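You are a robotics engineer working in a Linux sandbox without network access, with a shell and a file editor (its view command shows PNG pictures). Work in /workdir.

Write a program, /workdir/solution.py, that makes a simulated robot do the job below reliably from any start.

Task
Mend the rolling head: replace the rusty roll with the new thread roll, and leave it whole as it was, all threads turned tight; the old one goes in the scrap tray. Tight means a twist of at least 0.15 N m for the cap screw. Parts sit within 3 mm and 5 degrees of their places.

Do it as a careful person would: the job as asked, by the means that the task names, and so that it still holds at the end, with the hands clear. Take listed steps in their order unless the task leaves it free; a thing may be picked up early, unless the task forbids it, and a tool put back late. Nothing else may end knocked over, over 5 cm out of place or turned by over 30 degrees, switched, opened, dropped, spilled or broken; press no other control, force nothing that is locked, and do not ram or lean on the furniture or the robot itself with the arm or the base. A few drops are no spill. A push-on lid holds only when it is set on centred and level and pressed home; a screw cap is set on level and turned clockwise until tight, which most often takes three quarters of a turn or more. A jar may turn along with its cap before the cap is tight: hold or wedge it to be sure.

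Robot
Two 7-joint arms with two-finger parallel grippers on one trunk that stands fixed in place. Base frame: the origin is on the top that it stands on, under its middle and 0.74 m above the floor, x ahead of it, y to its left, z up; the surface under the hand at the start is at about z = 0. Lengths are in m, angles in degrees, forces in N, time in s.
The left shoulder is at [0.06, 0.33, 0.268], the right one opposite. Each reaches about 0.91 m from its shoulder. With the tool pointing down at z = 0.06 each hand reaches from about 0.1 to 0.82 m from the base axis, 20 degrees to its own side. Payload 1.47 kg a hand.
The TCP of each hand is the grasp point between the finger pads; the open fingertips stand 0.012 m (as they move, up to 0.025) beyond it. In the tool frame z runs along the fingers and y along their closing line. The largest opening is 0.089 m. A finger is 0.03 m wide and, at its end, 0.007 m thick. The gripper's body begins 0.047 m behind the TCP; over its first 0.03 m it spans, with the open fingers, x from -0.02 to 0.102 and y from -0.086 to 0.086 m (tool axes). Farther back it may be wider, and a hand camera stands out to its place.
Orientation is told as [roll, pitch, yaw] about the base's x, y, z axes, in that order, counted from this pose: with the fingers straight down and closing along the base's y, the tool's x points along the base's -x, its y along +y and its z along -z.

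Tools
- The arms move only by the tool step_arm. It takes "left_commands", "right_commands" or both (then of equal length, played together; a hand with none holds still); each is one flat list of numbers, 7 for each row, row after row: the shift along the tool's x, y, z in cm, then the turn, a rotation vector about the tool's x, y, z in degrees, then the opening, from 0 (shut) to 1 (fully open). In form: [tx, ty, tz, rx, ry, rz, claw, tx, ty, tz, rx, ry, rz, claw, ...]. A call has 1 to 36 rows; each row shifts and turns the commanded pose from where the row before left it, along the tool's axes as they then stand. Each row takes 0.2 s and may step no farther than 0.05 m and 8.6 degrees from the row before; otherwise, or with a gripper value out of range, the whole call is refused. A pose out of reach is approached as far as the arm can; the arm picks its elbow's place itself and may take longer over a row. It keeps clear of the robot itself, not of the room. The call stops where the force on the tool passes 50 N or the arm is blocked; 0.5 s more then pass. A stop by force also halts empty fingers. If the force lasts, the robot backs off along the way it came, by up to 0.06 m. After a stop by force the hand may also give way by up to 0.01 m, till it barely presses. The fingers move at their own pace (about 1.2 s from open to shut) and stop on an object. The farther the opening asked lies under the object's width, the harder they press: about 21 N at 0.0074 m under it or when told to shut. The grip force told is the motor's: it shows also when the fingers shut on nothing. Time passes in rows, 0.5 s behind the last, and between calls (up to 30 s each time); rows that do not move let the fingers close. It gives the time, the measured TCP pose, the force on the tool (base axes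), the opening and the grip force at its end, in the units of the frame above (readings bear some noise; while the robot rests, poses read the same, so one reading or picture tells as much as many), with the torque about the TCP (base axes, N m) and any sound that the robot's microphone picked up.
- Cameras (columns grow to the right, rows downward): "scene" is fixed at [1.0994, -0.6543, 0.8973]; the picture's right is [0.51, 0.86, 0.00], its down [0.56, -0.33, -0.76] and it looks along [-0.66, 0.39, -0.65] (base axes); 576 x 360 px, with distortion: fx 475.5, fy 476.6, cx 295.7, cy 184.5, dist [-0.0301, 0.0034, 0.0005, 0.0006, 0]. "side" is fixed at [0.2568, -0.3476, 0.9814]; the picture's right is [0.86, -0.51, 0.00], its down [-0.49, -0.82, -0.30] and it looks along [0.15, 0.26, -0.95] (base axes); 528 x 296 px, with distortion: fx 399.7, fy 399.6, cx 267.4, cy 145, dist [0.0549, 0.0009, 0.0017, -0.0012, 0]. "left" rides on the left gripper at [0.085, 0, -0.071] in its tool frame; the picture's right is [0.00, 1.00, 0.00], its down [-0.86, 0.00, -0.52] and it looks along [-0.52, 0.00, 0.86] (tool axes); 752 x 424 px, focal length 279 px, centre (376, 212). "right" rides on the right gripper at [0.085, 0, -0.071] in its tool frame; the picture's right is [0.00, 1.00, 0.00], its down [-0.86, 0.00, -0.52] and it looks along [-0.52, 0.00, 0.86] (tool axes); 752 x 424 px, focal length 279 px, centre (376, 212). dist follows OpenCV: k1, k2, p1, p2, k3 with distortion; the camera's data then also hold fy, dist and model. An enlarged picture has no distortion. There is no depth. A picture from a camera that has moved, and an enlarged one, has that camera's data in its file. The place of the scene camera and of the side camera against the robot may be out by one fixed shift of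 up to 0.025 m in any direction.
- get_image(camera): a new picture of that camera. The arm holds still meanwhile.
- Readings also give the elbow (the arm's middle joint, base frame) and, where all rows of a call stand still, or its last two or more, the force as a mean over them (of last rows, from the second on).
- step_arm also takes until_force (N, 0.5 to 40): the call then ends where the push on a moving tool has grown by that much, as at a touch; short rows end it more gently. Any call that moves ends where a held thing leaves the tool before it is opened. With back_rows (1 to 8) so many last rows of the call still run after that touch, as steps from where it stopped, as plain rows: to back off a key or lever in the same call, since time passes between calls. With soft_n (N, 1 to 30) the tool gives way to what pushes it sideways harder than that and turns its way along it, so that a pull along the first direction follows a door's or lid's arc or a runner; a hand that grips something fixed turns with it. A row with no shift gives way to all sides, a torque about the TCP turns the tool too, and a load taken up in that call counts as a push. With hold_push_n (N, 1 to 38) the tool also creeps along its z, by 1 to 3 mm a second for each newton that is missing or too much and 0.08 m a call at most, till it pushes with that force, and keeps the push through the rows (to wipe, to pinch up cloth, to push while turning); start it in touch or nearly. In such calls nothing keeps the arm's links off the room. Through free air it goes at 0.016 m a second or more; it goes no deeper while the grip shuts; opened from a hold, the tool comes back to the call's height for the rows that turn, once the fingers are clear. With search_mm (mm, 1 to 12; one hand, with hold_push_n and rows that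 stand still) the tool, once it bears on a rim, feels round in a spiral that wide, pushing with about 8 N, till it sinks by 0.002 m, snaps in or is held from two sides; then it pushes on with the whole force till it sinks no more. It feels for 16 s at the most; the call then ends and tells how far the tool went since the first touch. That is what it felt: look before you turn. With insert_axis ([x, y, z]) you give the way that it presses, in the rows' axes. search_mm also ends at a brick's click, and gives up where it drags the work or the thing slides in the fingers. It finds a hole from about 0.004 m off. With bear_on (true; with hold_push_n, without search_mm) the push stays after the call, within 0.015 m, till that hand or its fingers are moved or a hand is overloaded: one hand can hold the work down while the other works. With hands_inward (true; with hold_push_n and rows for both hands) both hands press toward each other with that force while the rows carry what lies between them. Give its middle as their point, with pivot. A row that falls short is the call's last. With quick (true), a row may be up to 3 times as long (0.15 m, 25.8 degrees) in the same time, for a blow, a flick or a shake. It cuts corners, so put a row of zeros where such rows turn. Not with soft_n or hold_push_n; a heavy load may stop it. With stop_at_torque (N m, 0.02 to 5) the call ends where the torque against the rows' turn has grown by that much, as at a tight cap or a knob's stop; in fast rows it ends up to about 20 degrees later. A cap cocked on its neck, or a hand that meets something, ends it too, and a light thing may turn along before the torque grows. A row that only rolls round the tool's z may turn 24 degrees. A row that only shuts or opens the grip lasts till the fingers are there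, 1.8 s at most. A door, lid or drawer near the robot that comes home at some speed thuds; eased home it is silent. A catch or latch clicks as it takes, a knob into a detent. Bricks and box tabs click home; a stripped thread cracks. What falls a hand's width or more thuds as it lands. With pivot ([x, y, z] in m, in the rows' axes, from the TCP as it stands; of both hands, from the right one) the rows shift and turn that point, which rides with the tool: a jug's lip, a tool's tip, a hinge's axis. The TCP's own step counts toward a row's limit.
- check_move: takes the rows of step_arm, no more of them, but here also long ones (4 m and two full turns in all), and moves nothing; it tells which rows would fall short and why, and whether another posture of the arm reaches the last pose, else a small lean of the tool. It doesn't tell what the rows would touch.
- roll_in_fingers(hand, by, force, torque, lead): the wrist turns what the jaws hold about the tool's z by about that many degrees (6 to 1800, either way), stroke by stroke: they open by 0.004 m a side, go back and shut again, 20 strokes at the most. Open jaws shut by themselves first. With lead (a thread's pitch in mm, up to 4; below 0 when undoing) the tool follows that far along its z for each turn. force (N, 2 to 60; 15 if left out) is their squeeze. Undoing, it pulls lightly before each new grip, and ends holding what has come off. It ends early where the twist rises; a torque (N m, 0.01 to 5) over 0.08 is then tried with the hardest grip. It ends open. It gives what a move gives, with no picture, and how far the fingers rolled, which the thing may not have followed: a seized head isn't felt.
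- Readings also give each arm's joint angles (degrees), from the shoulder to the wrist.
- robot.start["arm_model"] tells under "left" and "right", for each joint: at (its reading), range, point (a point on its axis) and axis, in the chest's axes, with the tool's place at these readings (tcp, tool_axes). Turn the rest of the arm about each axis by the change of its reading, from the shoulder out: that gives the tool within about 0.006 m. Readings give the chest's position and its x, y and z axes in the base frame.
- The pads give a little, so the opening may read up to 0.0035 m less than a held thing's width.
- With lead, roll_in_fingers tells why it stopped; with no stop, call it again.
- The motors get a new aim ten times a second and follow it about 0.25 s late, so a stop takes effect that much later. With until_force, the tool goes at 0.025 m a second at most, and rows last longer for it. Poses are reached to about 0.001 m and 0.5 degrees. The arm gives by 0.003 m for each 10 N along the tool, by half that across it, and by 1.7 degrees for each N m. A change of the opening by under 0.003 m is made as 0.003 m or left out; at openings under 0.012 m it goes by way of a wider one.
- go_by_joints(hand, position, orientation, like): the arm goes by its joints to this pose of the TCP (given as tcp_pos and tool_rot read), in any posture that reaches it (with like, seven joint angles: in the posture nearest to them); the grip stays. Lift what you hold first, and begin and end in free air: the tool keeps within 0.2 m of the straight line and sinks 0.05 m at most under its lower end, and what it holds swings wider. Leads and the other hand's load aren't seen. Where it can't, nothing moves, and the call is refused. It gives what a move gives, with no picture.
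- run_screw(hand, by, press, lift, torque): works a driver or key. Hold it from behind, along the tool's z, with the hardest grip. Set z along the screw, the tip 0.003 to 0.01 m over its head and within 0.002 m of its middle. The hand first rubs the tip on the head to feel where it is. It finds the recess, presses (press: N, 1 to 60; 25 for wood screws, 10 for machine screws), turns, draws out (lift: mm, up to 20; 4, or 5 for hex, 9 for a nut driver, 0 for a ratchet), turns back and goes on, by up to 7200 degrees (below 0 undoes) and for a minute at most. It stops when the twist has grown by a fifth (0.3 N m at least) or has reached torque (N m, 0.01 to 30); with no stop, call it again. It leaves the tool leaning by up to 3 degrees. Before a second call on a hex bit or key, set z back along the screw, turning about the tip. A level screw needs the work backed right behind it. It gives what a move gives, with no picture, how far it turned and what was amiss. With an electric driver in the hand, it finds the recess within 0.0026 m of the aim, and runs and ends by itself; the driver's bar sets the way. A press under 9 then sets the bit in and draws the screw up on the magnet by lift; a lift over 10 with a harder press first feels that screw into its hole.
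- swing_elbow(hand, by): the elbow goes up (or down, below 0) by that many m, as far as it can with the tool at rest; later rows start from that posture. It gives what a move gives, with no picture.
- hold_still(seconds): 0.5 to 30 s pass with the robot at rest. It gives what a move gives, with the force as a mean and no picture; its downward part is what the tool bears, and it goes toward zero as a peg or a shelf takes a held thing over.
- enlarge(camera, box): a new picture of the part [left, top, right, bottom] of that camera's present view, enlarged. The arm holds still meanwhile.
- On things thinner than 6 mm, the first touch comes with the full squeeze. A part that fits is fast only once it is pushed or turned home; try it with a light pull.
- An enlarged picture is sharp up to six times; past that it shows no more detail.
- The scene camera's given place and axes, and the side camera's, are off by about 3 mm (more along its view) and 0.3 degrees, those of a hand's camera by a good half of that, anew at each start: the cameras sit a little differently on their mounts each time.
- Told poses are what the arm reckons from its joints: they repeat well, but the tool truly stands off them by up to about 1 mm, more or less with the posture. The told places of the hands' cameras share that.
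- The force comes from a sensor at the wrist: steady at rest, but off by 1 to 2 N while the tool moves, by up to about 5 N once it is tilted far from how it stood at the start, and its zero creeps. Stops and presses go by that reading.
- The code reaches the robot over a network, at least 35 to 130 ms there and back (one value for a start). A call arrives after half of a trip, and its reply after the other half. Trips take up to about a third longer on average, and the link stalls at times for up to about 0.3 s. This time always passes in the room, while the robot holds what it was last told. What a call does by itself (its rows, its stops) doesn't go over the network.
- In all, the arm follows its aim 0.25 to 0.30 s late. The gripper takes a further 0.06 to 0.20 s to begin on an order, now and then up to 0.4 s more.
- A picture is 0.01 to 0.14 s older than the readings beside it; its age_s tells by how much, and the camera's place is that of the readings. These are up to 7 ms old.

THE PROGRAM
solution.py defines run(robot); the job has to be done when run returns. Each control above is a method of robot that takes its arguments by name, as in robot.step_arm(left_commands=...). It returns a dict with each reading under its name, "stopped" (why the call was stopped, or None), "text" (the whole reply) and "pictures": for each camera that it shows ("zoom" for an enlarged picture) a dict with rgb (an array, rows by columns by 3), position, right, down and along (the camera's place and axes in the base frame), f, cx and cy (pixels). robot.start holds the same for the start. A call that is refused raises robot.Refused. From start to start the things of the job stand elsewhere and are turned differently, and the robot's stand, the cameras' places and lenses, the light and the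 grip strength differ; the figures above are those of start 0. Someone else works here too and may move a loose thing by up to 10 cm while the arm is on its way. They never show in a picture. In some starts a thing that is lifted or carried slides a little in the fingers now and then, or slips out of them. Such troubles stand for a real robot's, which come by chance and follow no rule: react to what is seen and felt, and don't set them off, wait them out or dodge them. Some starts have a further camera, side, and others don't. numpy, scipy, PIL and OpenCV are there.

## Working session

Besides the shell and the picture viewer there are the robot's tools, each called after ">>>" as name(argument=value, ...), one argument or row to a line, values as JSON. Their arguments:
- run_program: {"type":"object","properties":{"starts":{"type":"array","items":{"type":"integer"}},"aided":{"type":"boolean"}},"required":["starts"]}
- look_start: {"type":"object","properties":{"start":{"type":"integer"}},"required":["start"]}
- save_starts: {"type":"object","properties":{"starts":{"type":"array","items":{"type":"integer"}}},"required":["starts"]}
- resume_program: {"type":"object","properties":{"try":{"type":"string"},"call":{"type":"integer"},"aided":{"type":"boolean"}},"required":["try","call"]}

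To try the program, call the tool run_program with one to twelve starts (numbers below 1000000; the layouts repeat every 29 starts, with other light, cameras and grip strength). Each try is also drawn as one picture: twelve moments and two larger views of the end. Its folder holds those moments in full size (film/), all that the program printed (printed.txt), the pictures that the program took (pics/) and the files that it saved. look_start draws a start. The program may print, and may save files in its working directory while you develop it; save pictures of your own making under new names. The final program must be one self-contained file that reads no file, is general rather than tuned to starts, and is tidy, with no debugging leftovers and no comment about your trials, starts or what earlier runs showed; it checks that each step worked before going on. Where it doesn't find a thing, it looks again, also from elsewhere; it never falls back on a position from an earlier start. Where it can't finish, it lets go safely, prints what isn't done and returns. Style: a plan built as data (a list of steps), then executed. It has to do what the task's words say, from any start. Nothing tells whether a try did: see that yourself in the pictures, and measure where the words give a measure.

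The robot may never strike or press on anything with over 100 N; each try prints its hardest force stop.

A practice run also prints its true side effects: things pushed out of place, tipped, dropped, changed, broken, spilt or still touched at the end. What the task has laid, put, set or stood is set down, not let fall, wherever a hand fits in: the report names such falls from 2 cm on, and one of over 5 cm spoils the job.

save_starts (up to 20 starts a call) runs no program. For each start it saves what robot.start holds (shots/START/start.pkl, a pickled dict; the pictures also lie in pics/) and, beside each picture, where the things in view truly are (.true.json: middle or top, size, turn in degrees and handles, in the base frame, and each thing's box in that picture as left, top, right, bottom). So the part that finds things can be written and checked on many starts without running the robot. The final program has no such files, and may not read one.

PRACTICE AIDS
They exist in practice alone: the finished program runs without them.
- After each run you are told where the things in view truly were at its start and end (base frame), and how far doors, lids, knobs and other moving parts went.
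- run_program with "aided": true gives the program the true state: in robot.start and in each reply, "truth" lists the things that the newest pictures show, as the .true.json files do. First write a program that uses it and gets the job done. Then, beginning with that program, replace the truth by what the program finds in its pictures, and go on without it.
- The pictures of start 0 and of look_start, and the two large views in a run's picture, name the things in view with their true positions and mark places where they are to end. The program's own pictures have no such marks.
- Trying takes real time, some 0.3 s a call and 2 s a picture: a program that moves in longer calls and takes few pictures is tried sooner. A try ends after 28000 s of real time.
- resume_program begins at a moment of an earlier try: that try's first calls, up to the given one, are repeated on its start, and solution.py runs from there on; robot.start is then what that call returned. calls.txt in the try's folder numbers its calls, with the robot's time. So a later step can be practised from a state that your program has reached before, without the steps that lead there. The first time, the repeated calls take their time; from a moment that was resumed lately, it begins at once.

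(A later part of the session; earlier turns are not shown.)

```bash
cd /workdir && cat src/e_room.py src/f_fit.py
```

```text
# ---------------------------------------------------------------- the table from above

CELL, MAP_CORNER = 0.002, np.array([-0.15, -0.65])
MAP = MAP_CORNER + CELL * np.moveaxis(np.mgrid[0:500, 0:650], 0, -1)


def from_above(view, image, z):
    """The image laid onto the map at this height."""
    corner = at(MAP_CORNER, z) - view.eye
    camera = np.array([[view.focal, 0, view.centre[0]], [0, view.focal, view.centre[1]], [0, 0, 1]])
    warp = camera @ view.axes @ np.column_stack([[0, CELL, 0], [CELL, 0, 0], corner])
    ahead = (at(MAP, z) - view.eye) @ view.axes[2] > 0.01
    return ahead * cv2.warpPerspective(image, warp, MAP.shape[1::-1], flags=cv2.INTER_LINEAR | cv2.WARP_INVERSE_MAP)


def likeness(view, thing):
    """A map of how much each place looks like the thing; about 1 where it is."""
    score = np.ones(MAP.shape[:2])
    for colour, z, inner, outer, share in thing.look:
        cells = int(outer / CELL)
        radii = CELL * np.hypot(*np.mgrid[-cells:cells + 1, -cells:cells + 1])
        ring = ((radii >= inner) & (radii <= outer)).astype(np.float32)
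        found = cv2.filter2D(from_above(view, view.mask(colour), z), -1, ring / ring.sum())
        score *= np.minimum(found / share, 1.15)
    return score


def sighting(views, thing, allowed):
    """The allowed place where the views agree best that the thing is, or None."""
    score = np.sort([likeness(view, thing) for view in views], axis=0)[-2:].mean(0) * allowed
    score = ndimage.gaussian_filter(score, 0.7)
    if score.max() < 0.6:
        return None
    patches, _ = ndimage.label(score > 0.95 * score.max())
    return MAP[patches == patches.flat[score.argmax()]].mean(0)


def leads(views, thing, allowed):
    """The likeliest few points for the middle of a thing that may lie any way, by its main colour."""
    colour, points = next(iter(thing.body.items()))
    masks, heights = [view.mask(colour) for view in views], np.arange(0.005, 0.11, 0.01)
    blur = np.ptp(points[:, 0]) / CELL / 3
    voxels = at(MAP, heights[:, None, None])
    scores = []
    for z, layer in zip(heights, voxels):
        patches = [cv2.GaussianBlur(share, (0, 0), blur) - cv2.GaussianBlur(share, (0, 0), 3 * blur + 5)
                   for share in (from_above(view, mask, z) for view, mask in zip(views, masks))]
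        scores.append(np.sort(patches, axis=0)[-3:].mean(0) * allowed(layer) - z / 2)
    scores, found = np.array(scores), []
    while len(found) < 4 and scores.max() > 0.08:
        found.append(voxels.reshape(-1, 3)[scores.argmax()])
        scores[np.linalg.norm((voxels - found[-1]) * [1, 1, 0.5], axis=-1) < 0.03] = 0
    return found


class Room:
    """Where there is room on the table: maps of the bare table, and the things on it."""

    LOW, HIGH = 0.0, 0.07

    def __init__(self, views, places):
        """A place is clear at a height if some line of sight passes there and meets the table."""
        self.places, self.clear = places, {}
        for z in (self.LOW, self.HIGH):
            clear = np.max([from_above(view, np.maximum(view.mask("table"), view.mask("red") * (z > 0)), z)
                            for view in views], axis=0) > 0.5
            for thing, place in places.items():
                clear |= distance(MAP, place.pos) < thing.radius + 0.01
            for shoulder in SHOULDERS.values():
                clear &= distance(MAP, shoulder) > 0.07
            blocked = ndimage.binary_opening(~clear, iterations=2, border_value=1)
            self.clear[z] = (CELL * ndimage.distance_transform_edt(~blocked)).astype(np.float32)

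    def clearance(self, points, ignore=()):
        """How far each point is, sideways, from anything that reaches up to it."""
        cells = ((points[..., :2] - MAP_CORNER) / CELL)[..., ::-1]
        room = np.where(points[..., 2] < self.HIGH - 0.01, *(sample(self.clear[z], cells) for z in self.clear))
        for thing, place in self.places.items():
            if thing not in ignore:
                below = points[..., 2] < place.pos[2] + thing.height + 0.01
                room = np.where(below, np.minimum(room, distance(points, place.pos) - thing.radius), room)
        return room

    def hand_clearance(self, pos, axes, gap, ignore):
        """The least clearance of the fingers, their knuckles, the body with the camera, and the wrist."""
        points = [(x, side * (gap / 2 + out), z) for x in (-0.015, 0.015) for side in (-1, 1)
                  for out, z in ((0.012, 0.02), (0.035, -0.025))]
        body = lattice(np.linspace(-0.02, 0.102, 5), np.linspace(-0.07, 0.07, 5), [-0.047]).reshape(-1, 3)
        wrist = hoops((0.04, -0.12), (0.04, -0.2))
        return self.clearance(pos + np.vstack([points, body, wrist]) @ axes.T, ignore).min()

    def lets_pass(self, poses):
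        """Is the way through these poses clear of tall things, or as clear as its ends?"""
        rooms = [self.hand_clearance(pos, axes, FULL_GAP, self.places) if pos[2] < TALL else 1.0
                 for pos, axes, _ in poses]
        return min(rooms) >= min(0.01, rooms[0], rooms[-1])

    def free_spots(self, thing, near, arms):
        """Bare spots for the thing, in easy reach of these arms; the nearest to this place first."""
        spots = MAP[::4, ::4].reshape(-1, 2)
        cost = distance(spots, near)
        cost += 10 * np.maximum(0, thing.radius + 0.035 - self.clearance(at(spots, 0.0), [thing]))
        cost += 3 * np.maximum(0, 0.09 - self.clearance(at(spots, self.HIGH), [thing, HEAD, PLATE]))
        for side, shoulder in SHOULDERS.items():
            cost += 10 * np.maximum(0, 0.25 - distance(spots, shoulder))
            if any(arm.side == side for arm in arms):
                cost += 10 * np.maximum(0, distance(spots, shoulder) - 0.62)
        for _ in range(8):
            spot = spots[cost.argmin()]
            cost += distance(spots, spot) < 0.06
            yield at(spot, 0.0)


# ---------------------------------------------------------------- measuring things

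GOOD_FIT = 0.45
PITCHES = (-20.0, 45.0)     # within these the hand stays off the table


def around(value, spread, step):
    return value - spread, value + spread, step


def upright(values):
    """The pose of a thing that stands at x, y, z with this yaw."""
    return values[..., :3], turn("z", values[..., 3])


def fit_standing(view, thing, pos, spread, heights=(0.0, 0.0, 1e-5)):
    """Where the thing stands within spread of pos, or None."""
    yaws = (0.0, thing.period - 2.0, 2.0) if thing.period else (0.0, 0.0, 1e-3)
    step = 0.002 if thing.period else 0.001
    ranges = [around(pos[0], spread, step), around(pos[1], spread, step),
              (pos[2] + heights[0], pos[2] + heights[1], heights[2]), yaws]
    found, share = match(view, thing.edges, upright, ranges)
    return Place(found[:3], found[3]) if share > GOOD_FIT else None


def fit_head(views, tool_axes, pos):
    """The head's place and the camera's shift, from views of the plate at several wrist turns."""
    singles = [fit_standing(view, PLATE, at(pos, PLATE_SEAT), 0.012, (-0.003, 0.003, 0.003)) for view in views]
    seen = [(view, axes, place) for view, axes, place in zip(views, tool_axes, singles) if place]
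    if len(seen) < 3:
        return None
    x, y, *shift = np.linalg.lstsq(np.vstack([np.hstack([np.eye(3, 2), -axes]) for _, axes, _ in seen]),
                                   np.concatenate([place.pos - PLATE_SEAT * UP for _, _, place in seen]),
                                   rcond=None)[0]
    sights = [(view, lambda p, axes=axes: (at(p, PLATE_SEAT) - axes @ p[3:], turn("z", p[2])))
              for view, axes, _ in seen]
    found = [x, y, seen[0][2].yaw, *shift]
    for _ in range(3):
        found, share = refine(sights, PLATE_EDGES, found, np.array([0.003, 0.003, 3, 0.003, 0.003, 0.003]))
    return (Place(at(found, 0.0), found[2]), found[3:]) if share > GOOD_FIT else None


def rustiest_side(views, head):
    """The direction from the head's middle to the roll whose rim is the rustiest."""
    def rust(yaw):
        rim_points = at(head.pos[:2] + 0.031 * unit(yaw) + 0.019 * unit(yaw + np.arange(-90, 91, 5)), WASHER_SEAT)
        return np.mean([sample(view.mask("rust"), view.project(rim_points)) for view in views])

    sides = head.yaw + np.array([0, 120, 240])
    shares = np.array([rust(yaw) for yaw in sides])
    if shares.max() < 0.1 or shares.max() < 2 * np.median(shares):
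        raise Trouble("no roll stands out as rusty")
    return sides[shares.argmax()]


def fit_rise(view, edges, seat):
    """How far a part stands above this seat, or None if it is not seen there."""
    (x, y, z), yaw = seat.pos, seat.yaw
    found, share = match(view, edges, upright, [
        around(x, 0, 1e-4), around(y, 0, 1e-4), (z - 0.002, z + 0.012, 0.0005), around(yaw, 0, 0.1)])
    return found[2] - z if share > GOOD_FIT else None


def fit_oblong(view, thing, pos):
    """The place and long way of the key's handle or of the tray, from its colour near pos; or None."""
    colour, z, length, width = OBLONGS[thing]
    coloured = ndimage.binary_opening(ndimage.binary_fill_holes(from_above(view, view.mask(colour), z) > 0.5))
    patches, _ = ndimage.label(coloured)
    near = patches[coloured & (distance(MAP, pos) < width / 2 + 0.006)]
    if not len(near):
        return None
    cells = MAP[patches == np.bincount(near).argmax()]
    spreads, ways = np.linalg.eigh(np.cov(cells.T))
    if np.abs(np.sqrt(12 * spreads) - [width, length]).max() > 0.016:
        return None
    return Place(at(cells.mean(0), 0.0), bearing(ways[:, 1]))


def breed(views, thing, near, spread, twins):
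    """Breed a swarm of poses towards the one whose colours and edges the views bear out best.

    Of two poses that are borne out alike the lower wins, and none lies on one of the thing's twins.
    Gives that pose and its colours' share.
    """
    chance, middle = np.random.default_rng(0), thing.height / 2 * UP
    points = np.vstack(list(thing.body.values())) - middle
    masks = [{colour: view.mask(colour) for colour in thing.body} for view in views]
    middles, turns = chance.normal(near, spread, (8000, 3)), Rotation.random(8000, chance)
    for size in np.geomspace(0.007, 0.0005, 15):
        axes = turns.as_matrix()
        middles[:, 2] = np.maximum(middles[:, 2], -(axes[:, 2] @ points.T).min(1))
        origins, shares, lines = middles - axes @ middle, [], [0.0]
        for view, own_masks in zip(views, masks):
            blur = max(1, round(size / 2 * view.focal / np.linalg.norm(near - view.eye)))
            for colour, body in thing.body.items():
                pixels = view.project(origins[:, None] + body @ np.swapaxes(axes, 1, 2))
                shares.append(sample(cv2.GaussianBlur(own_masks[colour], (0, 0), blur), pixels).mean(1))
            if thing.edges is not None:
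                pixels, normals, visible = draw(view, thing.edges[::len(thing.edges) // 90], origins, axes)
                lines.append(blur * np.mean(view.edge_strength(pixels, normals, blur) * visible, axis=1))
        barred = (np.linalg.norm(middles[:, None] - twins, axis=2) < 0.012).any(1)
        best = np.argsort(barred + 4 * middles[:, 2] - np.mean(shares, axis=0) - sum(lines) / len(views))[:80]
        parents = np.repeat(best, 20)
        middles = chance.normal(middles[parents], size / 2)
        turns = Rotation.from_rotvec(chance.normal(0, size / 2 / thing.radius, middles.shape)) * turns[parents]
    return origins[best[0]], axes[best[0]], np.mean(shares, axis=0)[best[0]]


def fit_lying(views, thing, near, twins):
    """The place of a thing that lies any way with its middle near this point, or None."""
    fits = []
    for spread in (0.009, 0.003, 0.006):
        pos, axes, share = breed(views, thing, near, spread * max(1.0, thing.radius / 0.03), twins)
        if thing.edges is not None:
            def pose(values, bred=axes):
                return values[:3], Rotation.from_rotvec(values[3:], degrees=True).as_matrix() @ bred

            sights, sway = [(view, pose) for view in views], np.repeat([0.002, 4.0], 3)
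            values, edge_share = refine(sights, thing.edges, [*pos, 0, 0, 0], sway)
            (pos, axes), share = pose(values), 0.5 * share + 0.8 * edge_share
        fits.append((pos, axes, share))
        near = pos + thing.height / 2 * axes[:, 2]
        if share > 0.9:
            break
    pos, axes, share = max(fits, key=lambda fit: fit[2])
    if share < 0.52:
        return None
    if axes[2, 2] < 0 and thing is not PLATE:
        pos, axes = pos + thing.height * axes[:, 2], axes @ turn("x", 180.0)
    yaw = bearing(axes[:, 0])
    place = Place(pos, yaw, axes @ turn("z", -yaw))
    if axes[2, 2] < np.cos(np.radians(12 if thing.edges is None else 5)):
        return place
    pos = place.middle(thing) - thing.height / 2 * UP
    return Place(at(pos, 0.0) if pos[2] < 0.003 else pos, yaw)


@dataclass
class Hold:
    """How a thing sits in the fingers.

    values are the tool's x, y, z of the middle of its top face, its tilt about the fingers'
    closing line, and its yaw against the tool's.
    """

    thing: Thing
    values: np.ndarray

    pitches = PITCHES

    @property
    def tilt(self):
        return self.values[3]

    @property
    def spin(self):
        return self.values[4]

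    @property
    def length(self):
        return self.thing.height

    @property
    def pitch(self):
        """The tool's pitch that brings the thing the nearest to upright."""
        return np.clip(-self.tilt, *self.pitches)

    @property
    def hang(self):
        """How far the thing may reach below the TCP."""
        return np.linalg.norm(self.pose(self.values)[0]) + 0.01

    def pose(self, values):
        """The middle of the thing's underside, and its axes, in the tool's frame."""
        axes = turn("y", values[..., 3]) @ TOOL_DOWN @ turn("z", values[..., 4])
        return values[..., :3] - self.length * axes[..., 2], axes

    def tool_at(self, foot, yaw):
        """The tool's pose at this yaw that brings the thing's underside down to foot."""
        axes = pointing_down(yaw, self.pitch)
        edge = self.thing.radius * abs(np.sin(np.radians(self.tilt + self.pitch)))
        return foot + edge * UP - axes @ self.pose(self.values)[0], axes

    def measure(self, arm):
        """Take the values from a look at the thing; False if it is not made out."""
        def pose(values):
            origin, own_axes = self.pose(values)
            return arm.pos + origin @ arm.axes.T, arm.axes @ own_axes

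        x, _, z, tilt, spin = self.values
        view = arm.look_closely(arm.pos + arm.axes @ [x, 0, z + 0.012], self.thing.radius + 0.02)
        y_range, spin_range = around(0, 0, 0.0003), around(spin, 0, 1.0 if self.thing.period else 1e-3)
        fits = []
        for x_range, z_range, tilt_range in (
                (around(x, 0.002, 0.001), around(z, 0.002, 0.001), around(tilt, 2, 2)),
                (around(x, 0.012, 0.0015), (z - 0.006, z + 0.024, 0.0015), around(tilt, 42, 3.5))):
            fits.append(match(view, self.thing.edges, pose, [x_range, y_range, z_range, tilt_range, spin_range]))
            if fits[-1][1] > 0.7:
                break
        values, share = max(fits, key=lambda fit: fit[1])
        if share > GOOD_FIT:
            self.values = values
        return share > GOOD_FIT


class KeyHold(Hold):
    """The key, taken across its handle; the values tell of the handle's middle.

    corners are where the camera sees the key end (the tip, the near and the far edge of the
    handle), as along, down and rounding radius.  The handle's edges are sought in strips at
    these offsets from the shaft, and at least span degrees apart.
    """

    length, pitches, field = KEY_LENGTH, (-60.0, 60.0), 0.06
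    corners = np.array([[0.0023, 0.0985, 0.0008], [0.0355, 0.006, 0.004], [-0.0325, -0.004, 0.004]])
    strips, span = np.linspace(-0.0015, 0.0015, 7), 12.0

    def measure(self, arm):
        """Solve for the key's pose from the angles at which its corners show."""
        def misses(values):
            sights = values[:2] + self.corners[:, :2] @ turn("z", values[2])[:2, :2] - arm.camera_at[[0, 2]]
            rounding = np.degrees(self.corners[:, 2] / np.linalg.norm(sights, axis=1))
            return bearing(sights) - 90 + rounding * [-1, -1, 1] - seen

        seen = self.corner_angles(arm)
        if seen is None:
            return False
        fit = least_squares(misses, self.values[[0, 2, 3]], x_scale=[0.001, 0.001, 1.0])
        if fit.cost > 1e-3 or abs(fit.x[0]) > 0.02 or not -0.02 < fit.x[1] < 0.036:
            return False
        self.values[[0, 2, 3]] = fit.x
        return True

    def corner_angles(self, arm):
        """The angles from the tool's z at which the camera sees the corners, or None."""
        def strip(image, *offsets):
            points = np.array([np.column_stack([x, np.full_like(x, y), z]) for y in offsets])
            return sample(image, view.project(arm.pos + points @ arm.axes.T)).mean(0)

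        view, angles = arm.look_closely(arm.pos, self.field), np.arange(-4.0, 68.0, 0.03)
        x, z = (arm.camera_at[[0, 2]] + 0.18 * unit(90 + angles)).T
        tone, orange = np.sqrt(view.rgb.astype(np.float32)), view.mask("handle")
        coloured = np.max([strip(orange, y) for y in np.linspace(-0.012, 0.012, 5)], axis=0) > 0.5
        runs, count = ndimage.label(ndimage.binary_closing(coloured, np.ones(40)))
        if not count:
            return None
        handle = angles[runs == np.bincount(runs)[1:].argmax() + 1]
        change = np.linalg.norm(ndimage.gaussian_filter1d(strip(tone, *self.strips), 3, axis=0, order=1), axis=1)
        near = np.argmax(change * (np.abs(angles - handle[0]) < 0.6))
        ends, _ = find_peaks(change * (angles > angles[near] + self.span), height=0.25 * change[near])
        shaft, beside = strip(tone, *KeyHold.strips), strip(tone, -0.007, -0.006, 0.006, 0.007)
        shade = (shaft[:, 1] / (beside[:, 1] + 1e-3))[:max(0, near - 20)]
        if not len(ends) or len(shade) < 100 or shade[-20:].mean() > 0.85:
            return None
        beyond = np.flatnonzero(shade > (1 + shade[-20:].mean()) / 2)
        return angles[[beyond[-1], near, ends[0]]] if len(beyond) else None


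class EndHold(KeyHold):
    """The key, taken by its handle's ends, with the shaft slanting towards the camera's side."""

    field = 0.1
    corners = np.array([[0.0023, 0.0985, 0.0008], [0.005, 0.005, 0.004], [0.005, -0.005, 0.004]])
    strips, span = np.array([-0.016, -0.013, -0.01, 0.01, 0.013, 0.016]), 6.5
```

```bash
cd /workdir && cat src/g_hands.py
```

```text
# ---------------------------------------------------------------- finding, taking and putting

TRIES = 5
REACH = 0.72
LEAN = -15.0                # a tool that leans outward reaches closer to its own base
WRISTS = np.arange(30.0, 331.0, 15.0)


class Workbench:
    """The two arms, what they know of the table, and the handling of loose parts."""

    def __init__(self, robot):
        self.arms = [Arm(robot, side) for side in SHOULDERS]
        self.arm = self.main = self.arms[0]     # the arm at work; the one that works on the head
        self.places, self.room, self.hold = {}, None, None
        self.failed_yaws = []                   # of the grips tried since the last good one

    def use(self, arm):
        if not all(other.park() for other in self.arms if other is not arm):
            raise Trouble("an arm does not get out of the way")
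        self.arm = arm

    def main_first(self):
        return sorted(self.arms, key=lambda arm: arm is not self.main)

    def go(self, pos, yaw, pitch=0.0, hop=False):
        """Bring the hand to pos or to the clear height above it, over the top of anything tall."""
        arm = self.arm
        if self.room and not hop and not self.room.lets_pass(arm.route(pos, yaw, pitch)[1]):
            arm.travel(at(pos, min(TALL + max(arm.hang, 0.03), LOOKOUT_HEIGHT)), yaw, pitch)
        if not any(arm.travel(pos, yaw, pitch, hop) or self.is_lost() for _ in range(2)):
            raise Trouble("the hand does not get to its place")

    def pin(self, index, z=0.0):
        """Pin 0 is the rusty roll's."""
        head = self.places[HEAD]
        return at(head.pos[:2] + turn("z", head.yaw)[:2, :2] @ PINS[index], z)

    # Finding.

    def look_around(self, pos):
        """Four views from pos, with the camera turned all round."""
        arm, views = self.arm, []
        for wrist in arm.in_turn((45, 135, 225, 315)):
            self.go(pos, arm.heading(pos) + wrist)
            views.append(arm.look())
        if arm.table_colour is None:
            arm.table_colour = table_colour(views)
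            for view in views:
                view.table = arm.table_colour
        return views

    def look_over_table(self, out=0.36, inward=30.0):
        """Views all round from high over each arm's half of the table."""
        views = []
        for arm in sorted(self.arms, key=lambda arm: arm is not self.arm):
            self.use(arm)
            way = -inward * np.sign(arm.shoulder[1])
            views += self.look_around(at(arm.shoulder + out * unit(way), LOOKOUT_HEIGHT))
        return views

    def in_reach(self, points):
        return np.min([distance(points, arm.shoulder) for arm in self.arms], axis=0) < REACH

    def spot(self, thing, views, near=None):
        """Note where the views show the thing standing on the table, if they do."""
        allowed = self.in_reach(MAP)
        if near is not None:
            allowed &= distance(MAP, near) < 0.16
        if thing.grip:
            allowed &= distance(MAP, self.places[HEAD].pos) > 0.06
        xy = sighting(views, thing, allowed) if thing.look else None
        if xy is not None:
            self.places[thing] = Place(at(xy, 0.0), self.places[thing].yaw if thing in self.places else 0.0)
        return xy is not None

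    def twins(self, thing):
        """The middles of the parts that stay on the head and may be taken for this one."""
        return np.array([self.pin(index, z + twin.height / 2) for index in (1, 2)
                         for twin, z in ((NEW_ROLL, ROLL_SEAT), (WASHER, WASHER_SEAT))])

    def could_lie_at(self, thing, points):
        """Which of these points are in the open, and not within another part of its colour."""
        free = self.in_reach(points) & (self.room.clearance(at(points, 0.0), self.places) > 0.8 * points[..., 2])
        taken = [(middle, 0.02) for middle in self.twins(thing)]
        taken += [(place.middle(other), other.radius + 0.005) for other, place in self.places.items()
                  if other is not thing and other.body and other.body.keys() & thing.body.keys()]
        return free & np.all([np.linalg.norm(points - middle, axis=-1) > size for middle, size in taken], axis=0)

    def examine(self, thing, near):
        """Note how the thing lies with its middle near this point, if close views show it there."""
        if distance(near, self.arm.shoulder) > 0.66:
            self.use(min(self.arms, key=lambda arm: distance(near, arm.shoulder)))
        arm, views = self.arm, []
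        arm.set_gap(FULL_GAP)
        for z, back in ((0.17, 0.0), (0.33, 0.09)):
            for yaw in arm.heading(near) + np.array(arm.in_turn((60, 180, 300))):
                pos = arm.over(near[:2] - back * unit(yaw), z, 0.22, 0.62)
                if z > 0.3 or self.room.hand_clearance(pos, pointing_down(yaw), FULL_GAP, []) > 0.01:
                    self.go(pos, yaw)
                    views.append(arm.look_closely(near, thing.radius + 0.035))
            if len(views) > 2:
                break
        place, was = fit_lying(views, thing, near, self.twins(thing)), self.places[thing]
        if place and thing.period:
            place = place._replace(yaw=was.yaw + wrap(place.yaw - was.yaw, thing.period))
        elif place and place.is_level:
            place = place._replace(yaw=bearing(place.pos - self.places[HEAD].pos))
        self.places[thing] = place or was
        return bool(place)

    def follow_up(self, thing, views):
        """Find the thing by what these views suggest."""
        standing = self.spot(thing, views)
        if not thing.body:
            return standing
        points = [self.places[thing].middle(thing)] if standing else []
        points += leads(views, thing, lambda points: self.could_lie_at(thing, points))
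        return any(self.examine(thing, point) for point in points)

    def search(self, thing):
        """Find a thing anew: at its last place, then around there, then everywhere."""
        arm, place = self.arm, self.places[thing]
        found = (place.pos[2] > 0 and self.examine(thing, place.middle(thing))
                 or self.follow_up(thing, self.look_around(arm.over(place.pos, 0.33, 0.25, 0.55)))
                 or not self.hold and self.follow_up(thing, self.look_over_table()))
        self.use(arm)
        if not found:
            raise Trouble(f"the {thing.name} is nowhere to be seen")

    # Choosing how to turn the hand.

    def best_yaw(self, pos_at, yaws, gap, ignore, pitch_at=lambda yaw: 0.0, least_room=-np.inf):
        """The yaw, of these, at which the hand reaches pos_at(yaw) with the most room; or None.

        A yaw at which a grip has just failed counts as having less room.
        """
        arm = self.arm

        def room(yaw):
            room = self.room.hand_clearance(pos_at(yaw), pointing_down(yaw, pitch_at(yaw)), gap, ignore)
            return min(room, 0.03) - 0.02 * sum(abs(wrap(yaw - failed)) < 25 for failed in self.failed_yaws)

        def cost(yaw):
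            wrist = arm.wrist(pos_at(yaw), yaw)
            return 2e-5 * abs(wrist - 180) + (3e-5 if self.hold else 1e-5) * abs(wrist - arm.wrist_now()) - room(yaw)

        yaws = sorted((yaw for yaw in yaws if arm.wrist_allows(pos_at(yaw), yaw) and room(yaw) > least_room), key=cost)
        return next((yaw for yaw in yaws[:8] if arm.reaches(pos_at(yaw), yaw, pitch_at(yaw))), None)

    def yaws_at(self, thing, place):
        """The tool yaws at which the fingers fit on the thing, closing about level."""
        if thing.period:
            yaws = place.yaw + np.arange(0, 360, 60 if thing is PLATE else 180)
            askew = np.abs(place.tilt(yaws + 90))
            return yaws[askew < askew.min() + 2]
        if not place.is_level:
            return bearing(place.axis) + np.array([0, 180])
        if place.on_head:
            return place.yaw + np.array([0, 180])
        return self.arm.heading(place.pos) + WRISTS

    @staticmethod
    def grip_pos(thing, place, yaw, pitch):
        """Where the TCP stands to take the thing; a slanting hand takes it near the pads' lower corner."""
        grip, middle, slant = thing.grip, place.middle(thing), np.radians(abs(pitch))
        offset = grip.offset * np.cos(np.radians(3 * (yaw - place.yaw)))
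        if pitch and not grip.offset:
            offset = -np.sign(pitch) * np.clip(0.015 - (middle[2] / 2 - 0.0005) / np.sin(slant), 0, 0.0105)
        to_table = (middle[2] - 0.001 - (0.015 - abs(offset)) * np.sin(slant)) / np.cos(slant)
        depth = min(thing.height / 2 - grip.tips, to_table)
        return middle + pointing_down(yaw, pitch) @ [-offset, 0, depth - fingertip(grip.width)]

    def choose_grip(self, thing):
        """Yaw and pitch for taking the thing; turns to the other arm if the main one falls short."""
        place = self.places[thing]
        ignore = [thing, HEAD] if place.on_head else [thing]

        def matching(yaw):
            return np.clip(place.tilt(yaw), PITCHES[0], 25.0) if abs(place.tilt(yaw)) < 60 else 0.0

        arms = [arm for arm in self.main_first() if distance(place.pos, arm.shoulder) < REACH]
        for least_room, arm in product((-0.005, -np.inf), arms):
            self.use(arm)
            ways = [(self.yaws_at(thing, place), matching)]
            if place.is_level and not thing.period:
                leaning = arm.heading(place.pos) + np.array([180, 170, 190]), lambda yaw: LEAN
                ways.insert(int(distance(place.pos, arm.shoulder) > 0.195), leaning)
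            for yaws, pitch_at in ways:
                yaw = self.best_yaw(lambda yaw: self.grip_pos(thing, place, yaw, pitch_at(yaw)), yaws,
                                    thing.grip.width + 0.012, ignore, pitch_at, least_room)
                if yaw is not None:
                    return yaw, pitch_at(yaw)
        raise Trouble(f"the {thing.name} is out of reach")

    # Taking.

    def set_hold(self, hold):
        self.hold, self.arm.hang = hold, hold.hang if hold else 0.0

    def is_lost(self):
        return bool(self.hold) and self.arm.gap < self.hold.thing.grip.width - 0.005

    def check_hold(self):
        """Measure how the held thing sits; if it has left the fingers, find it and give False."""
        arm, hold, thing = self.arm, self.hold, self.hold.thing
        for _ in range(2):
            if self.is_lost() or thing.edges is None or hold.measure(arm):
                break
        self.set_hold(None if self.is_lost() else hold)
        if not self.hold:
            last = self.places[thing].pos
            self.places[thing] = Place(last if distance(arm.pos, last) < 0.04 else at(arm.pos, 0.0),
                                       yaw_and_pitch(arm.axes)[0] + hold.spin)
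            self.search(thing)
        return bool(self.hold)

    def home_in(self, thing, gap):
        """Bring the open hand just above a thing that stands on the table; its yaw and pitch, or None."""
        yaw, pitch = self.choose_grip(thing)
        arm, was = self.arm, self.places[thing]
        self.go(self.grip_pos(thing, was, yaw, pitch), yaw, pitch)
        arm.set_gap(gap)
        if self.spot(thing, [arm.look()], near=was.pos):
            pos = self.places[thing].pos
            if distance(pos, was.pos) > 0.015:
                return None
            arm.move(at(self.grip_pos(thing, self.places[thing], yaw, pitch), 0.095 + 0.05 * self.is_by_head(pos)))
            place = fit_standing(arm.look_closely(at(pos, thing.height), thing.radius + 0.015), thing, pos, 0.008)
            if place:
                turned = wrap(place.yaw - was.yaw, thing.period) if thing.period else 0.0
                self.places[thing] = Place(place.pos, was.yaw + turned)
                return yaw + turned, pitch
        self.search(thing)
        return self.choose_grip(thing)

    def is_by_head(self, pos):
        return distance(pos, self.places[HEAD].pos) < 0.1

    def grasp(self, thing, yaw, pitch, gap):
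        """Lower the fingers around the thing and shut them; False if they do not get it."""
        arm, place = self.arm, self.places[thing]
        pos, axes = self.grip_pos(thing, place, yaw, pitch), pointing_down(yaw, pitch)
        start = pos - (thing.height + 0.012 + thing.radius * (1 - place.axis[2])) * axes[:, 2]
        if distance(start, arm.aim) > 0.015 or np.linalg.norm(turn_between(arm.aim_axes, axes)) > 15:
            self.go(start, yaw, pitch)
        arm.set_gap(gap)
        arm.move(start, axes)
        if arm.feel(pos, axes) or arm.pos[2] < pos[2] + 0.25 * thing.height:
            arm.set_gap(0.0)
            if abs(arm.gap - thing.grip.width) < 0.003:
                top = (place.pos + thing.height * place.axis - arm.pos) @ arm.axes
                spin = place.yaw - yaw if thing.period else 0.0
                self.set_hold(Hold(thing, np.array([*top, place.tilt(yaw) - pitch, spin])))
        return bool(self.hold)

    def lift(self, place, yaw):
        """Lift what has just been grasped at this place; False if it is stuck.

        The plate goes up slowly: screws that rest in the mouth of their thread need time to follow.
        """
        arm, rise = self.arm, 0.015
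        if place.on_head:
            rise = max(rise, self.hover(self.hold.thing, place) + 0.002)
            if 0 < abs(place.tilt(yaw)) < 20:
                arm.press(*self.hold.tool_at(place.pos + 0.0025 * UP, yaw))
                arm.press(arm.aim + at(arm.given(), 0.0))
        start = arm.aim
        arm.feel(start + rise * UP, step=0.0004 if self.hold.thing is PLATE else 0.004, limit=14.0)
        if self.is_lost() or arm.pos[2] > start[2] + rise - 0.003:
            return True
        arm.feel(start)
        return False

    @staticmethod
    def hover(thing, seat):
        """How far above a seat the thing, with any screws that hang in it, is clear of the pins."""
        return PIN_TOP + 0.006 + 0.005 * (thing is PLATE) - seat.pos[2]

    def try_to_take(self, thing, grip=None):
        """Pick the thing up, or else find out where it is now."""
        place = self.places[thing]
        gap = min(thing.grip.width + (0.007 if place.on_head or thing is PLATE else 0.014), FULL_GAP)
        if grip is None:
            standing = thing.look and place.is_level and place.pos[2] == 0
            grip = self.home_in(thing, gap) if standing else self.choose_grip(thing)
        if grip is None:
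            return False
        if self.grasp(thing, *grip, gap) and self.lift(self.places[thing], grip[0]):
            self.failed_yaws = []
            return self.check_hold()
        self.failed_yaws.append(grip[0])
        self.let_go(gap)
        self.search(thing)
        return False

    def take(self, thing):
        if not (self.hold or any(self.try_to_take(thing) for _ in range(2 * TRIES))):
            raise Trouble(f"the {thing.name} cannot be picked up")

    def take_squarely(self, thing):
        """Have the thing upright in the main hand, setting it down and taking it anew if need be."""
        for _ in range(TRIES):
            self.take(thing)
            if self.arm is self.main and abs(self.hold.tilt) < (18 if thing is PLATE else 8):
                return
            self.set_aside()
        raise Trouble(f"the {thing.name} does not sit squarely in the fingers")

    # Putting.

    def let_go(self, gap):
        """Open the fingers this far and draw them up clear."""
        self.arm.set_gap(gap)
        self.set_hold(None)
        self.arm.move(at(self.arm.aim, max(self.arm.aim[2], CLEAR_HEIGHT + 0.026)), step=0.015)

    def carry_to(self, place, yaws, ignore):
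        """Carry the held thing to above this place; the tool's yaw, or None if it is lost or cannot get there."""
        hold, thing = self.hold, self.hold.thing
        yaw = self.best_yaw(lambda yaw: hold.tool_at(place.pos, yaw)[0], yaws, thing.grip.width + 0.008,
                            [thing, *ignore], lambda yaw: hold.pitch)
        if yaw is None:
            return None
        pos, _ = hold.tool_at(place.pos + self.hover(thing, place) * UP, yaw)
        self.go(pos, yaw, hold.pitch, hop=place.on_head and distance(pos, self.arm.aim) < 0.05)
        return yaw if self.check_hold() else None

    def lower(self, foot, yaw, hover, pauses=()):
        """Lower the held thing, slowly from the hover height on; how far short of foot it stops.

        At each pause on the way the hand gives way to what pushes the thing sideways.
        Gives None if the thing is lost.
        """
        arm = self.arm
        pos, axes = self.hold.tool_at(foot, yaw)
        if arm.aim[2] > pos[2] + hover + 0.027:
            arm.move(pos + (hover + 0.025) * UP, axes, step=0.015)
        if arm.aim[2] > pos[2] + hover + 0.005:
            arm.feel(pos + hover * UP, axes, step=0.005)
            if not self.check_hold():
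                return None
        pos, axes = self.hold.tool_at(foot, yaw)
        if np.linalg.norm(pos + hover * UP - arm.aim) > 0.0004:
            arm.move(pos + hover * UP, axes, step=0.005)
        for height in (*pauses, -0.0015):
            if not arm.feel(pos + height * UP, axes, step=0.003, limit=11.0):
                break
            pos = pos + at(arm.given(), 0.0)
        return arm.pos[2] - pos[2] if not self.is_lost() or self.check_hold() else None

    def try_to_set_down(self, pos, yaws, ignore=()):
        """Set the held thing on the table or in the tray, with the tool at one of these yaws; True if done."""
        thing = self.hold.thing
        yaw = self.carry_to(Place(pos), yaws, ignore)
        short = None if yaw is None else self.lower(pos, yaw, 0.012)
        if short is None:
            return False
        if short > 0.008:
            self.arm.move(self.arm.aim + 0.03 * UP, step=0.01)
            return False
        self.places[thing] = Place(pos, yaw + self.hold.spin)
        self.let_go(thing.grip.width + 0.008)
        return True

    def set_aside(self, yaws_at=None):
        """Set the held thing on a free spot of the table that the main arm reaches."""
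        thing = self.hold.thing
        for spot in self.room.free_spots(thing, self.arm.pos, {self.arm, self.main}):
            self.try_to_set_down(spot, yaws_at(spot) if yaws_at else self.arm.heading(spot) + WRISTS)
            if not self.hold:
                return
        raise Trouble(f"there is no free spot for the {thing.name}")
```

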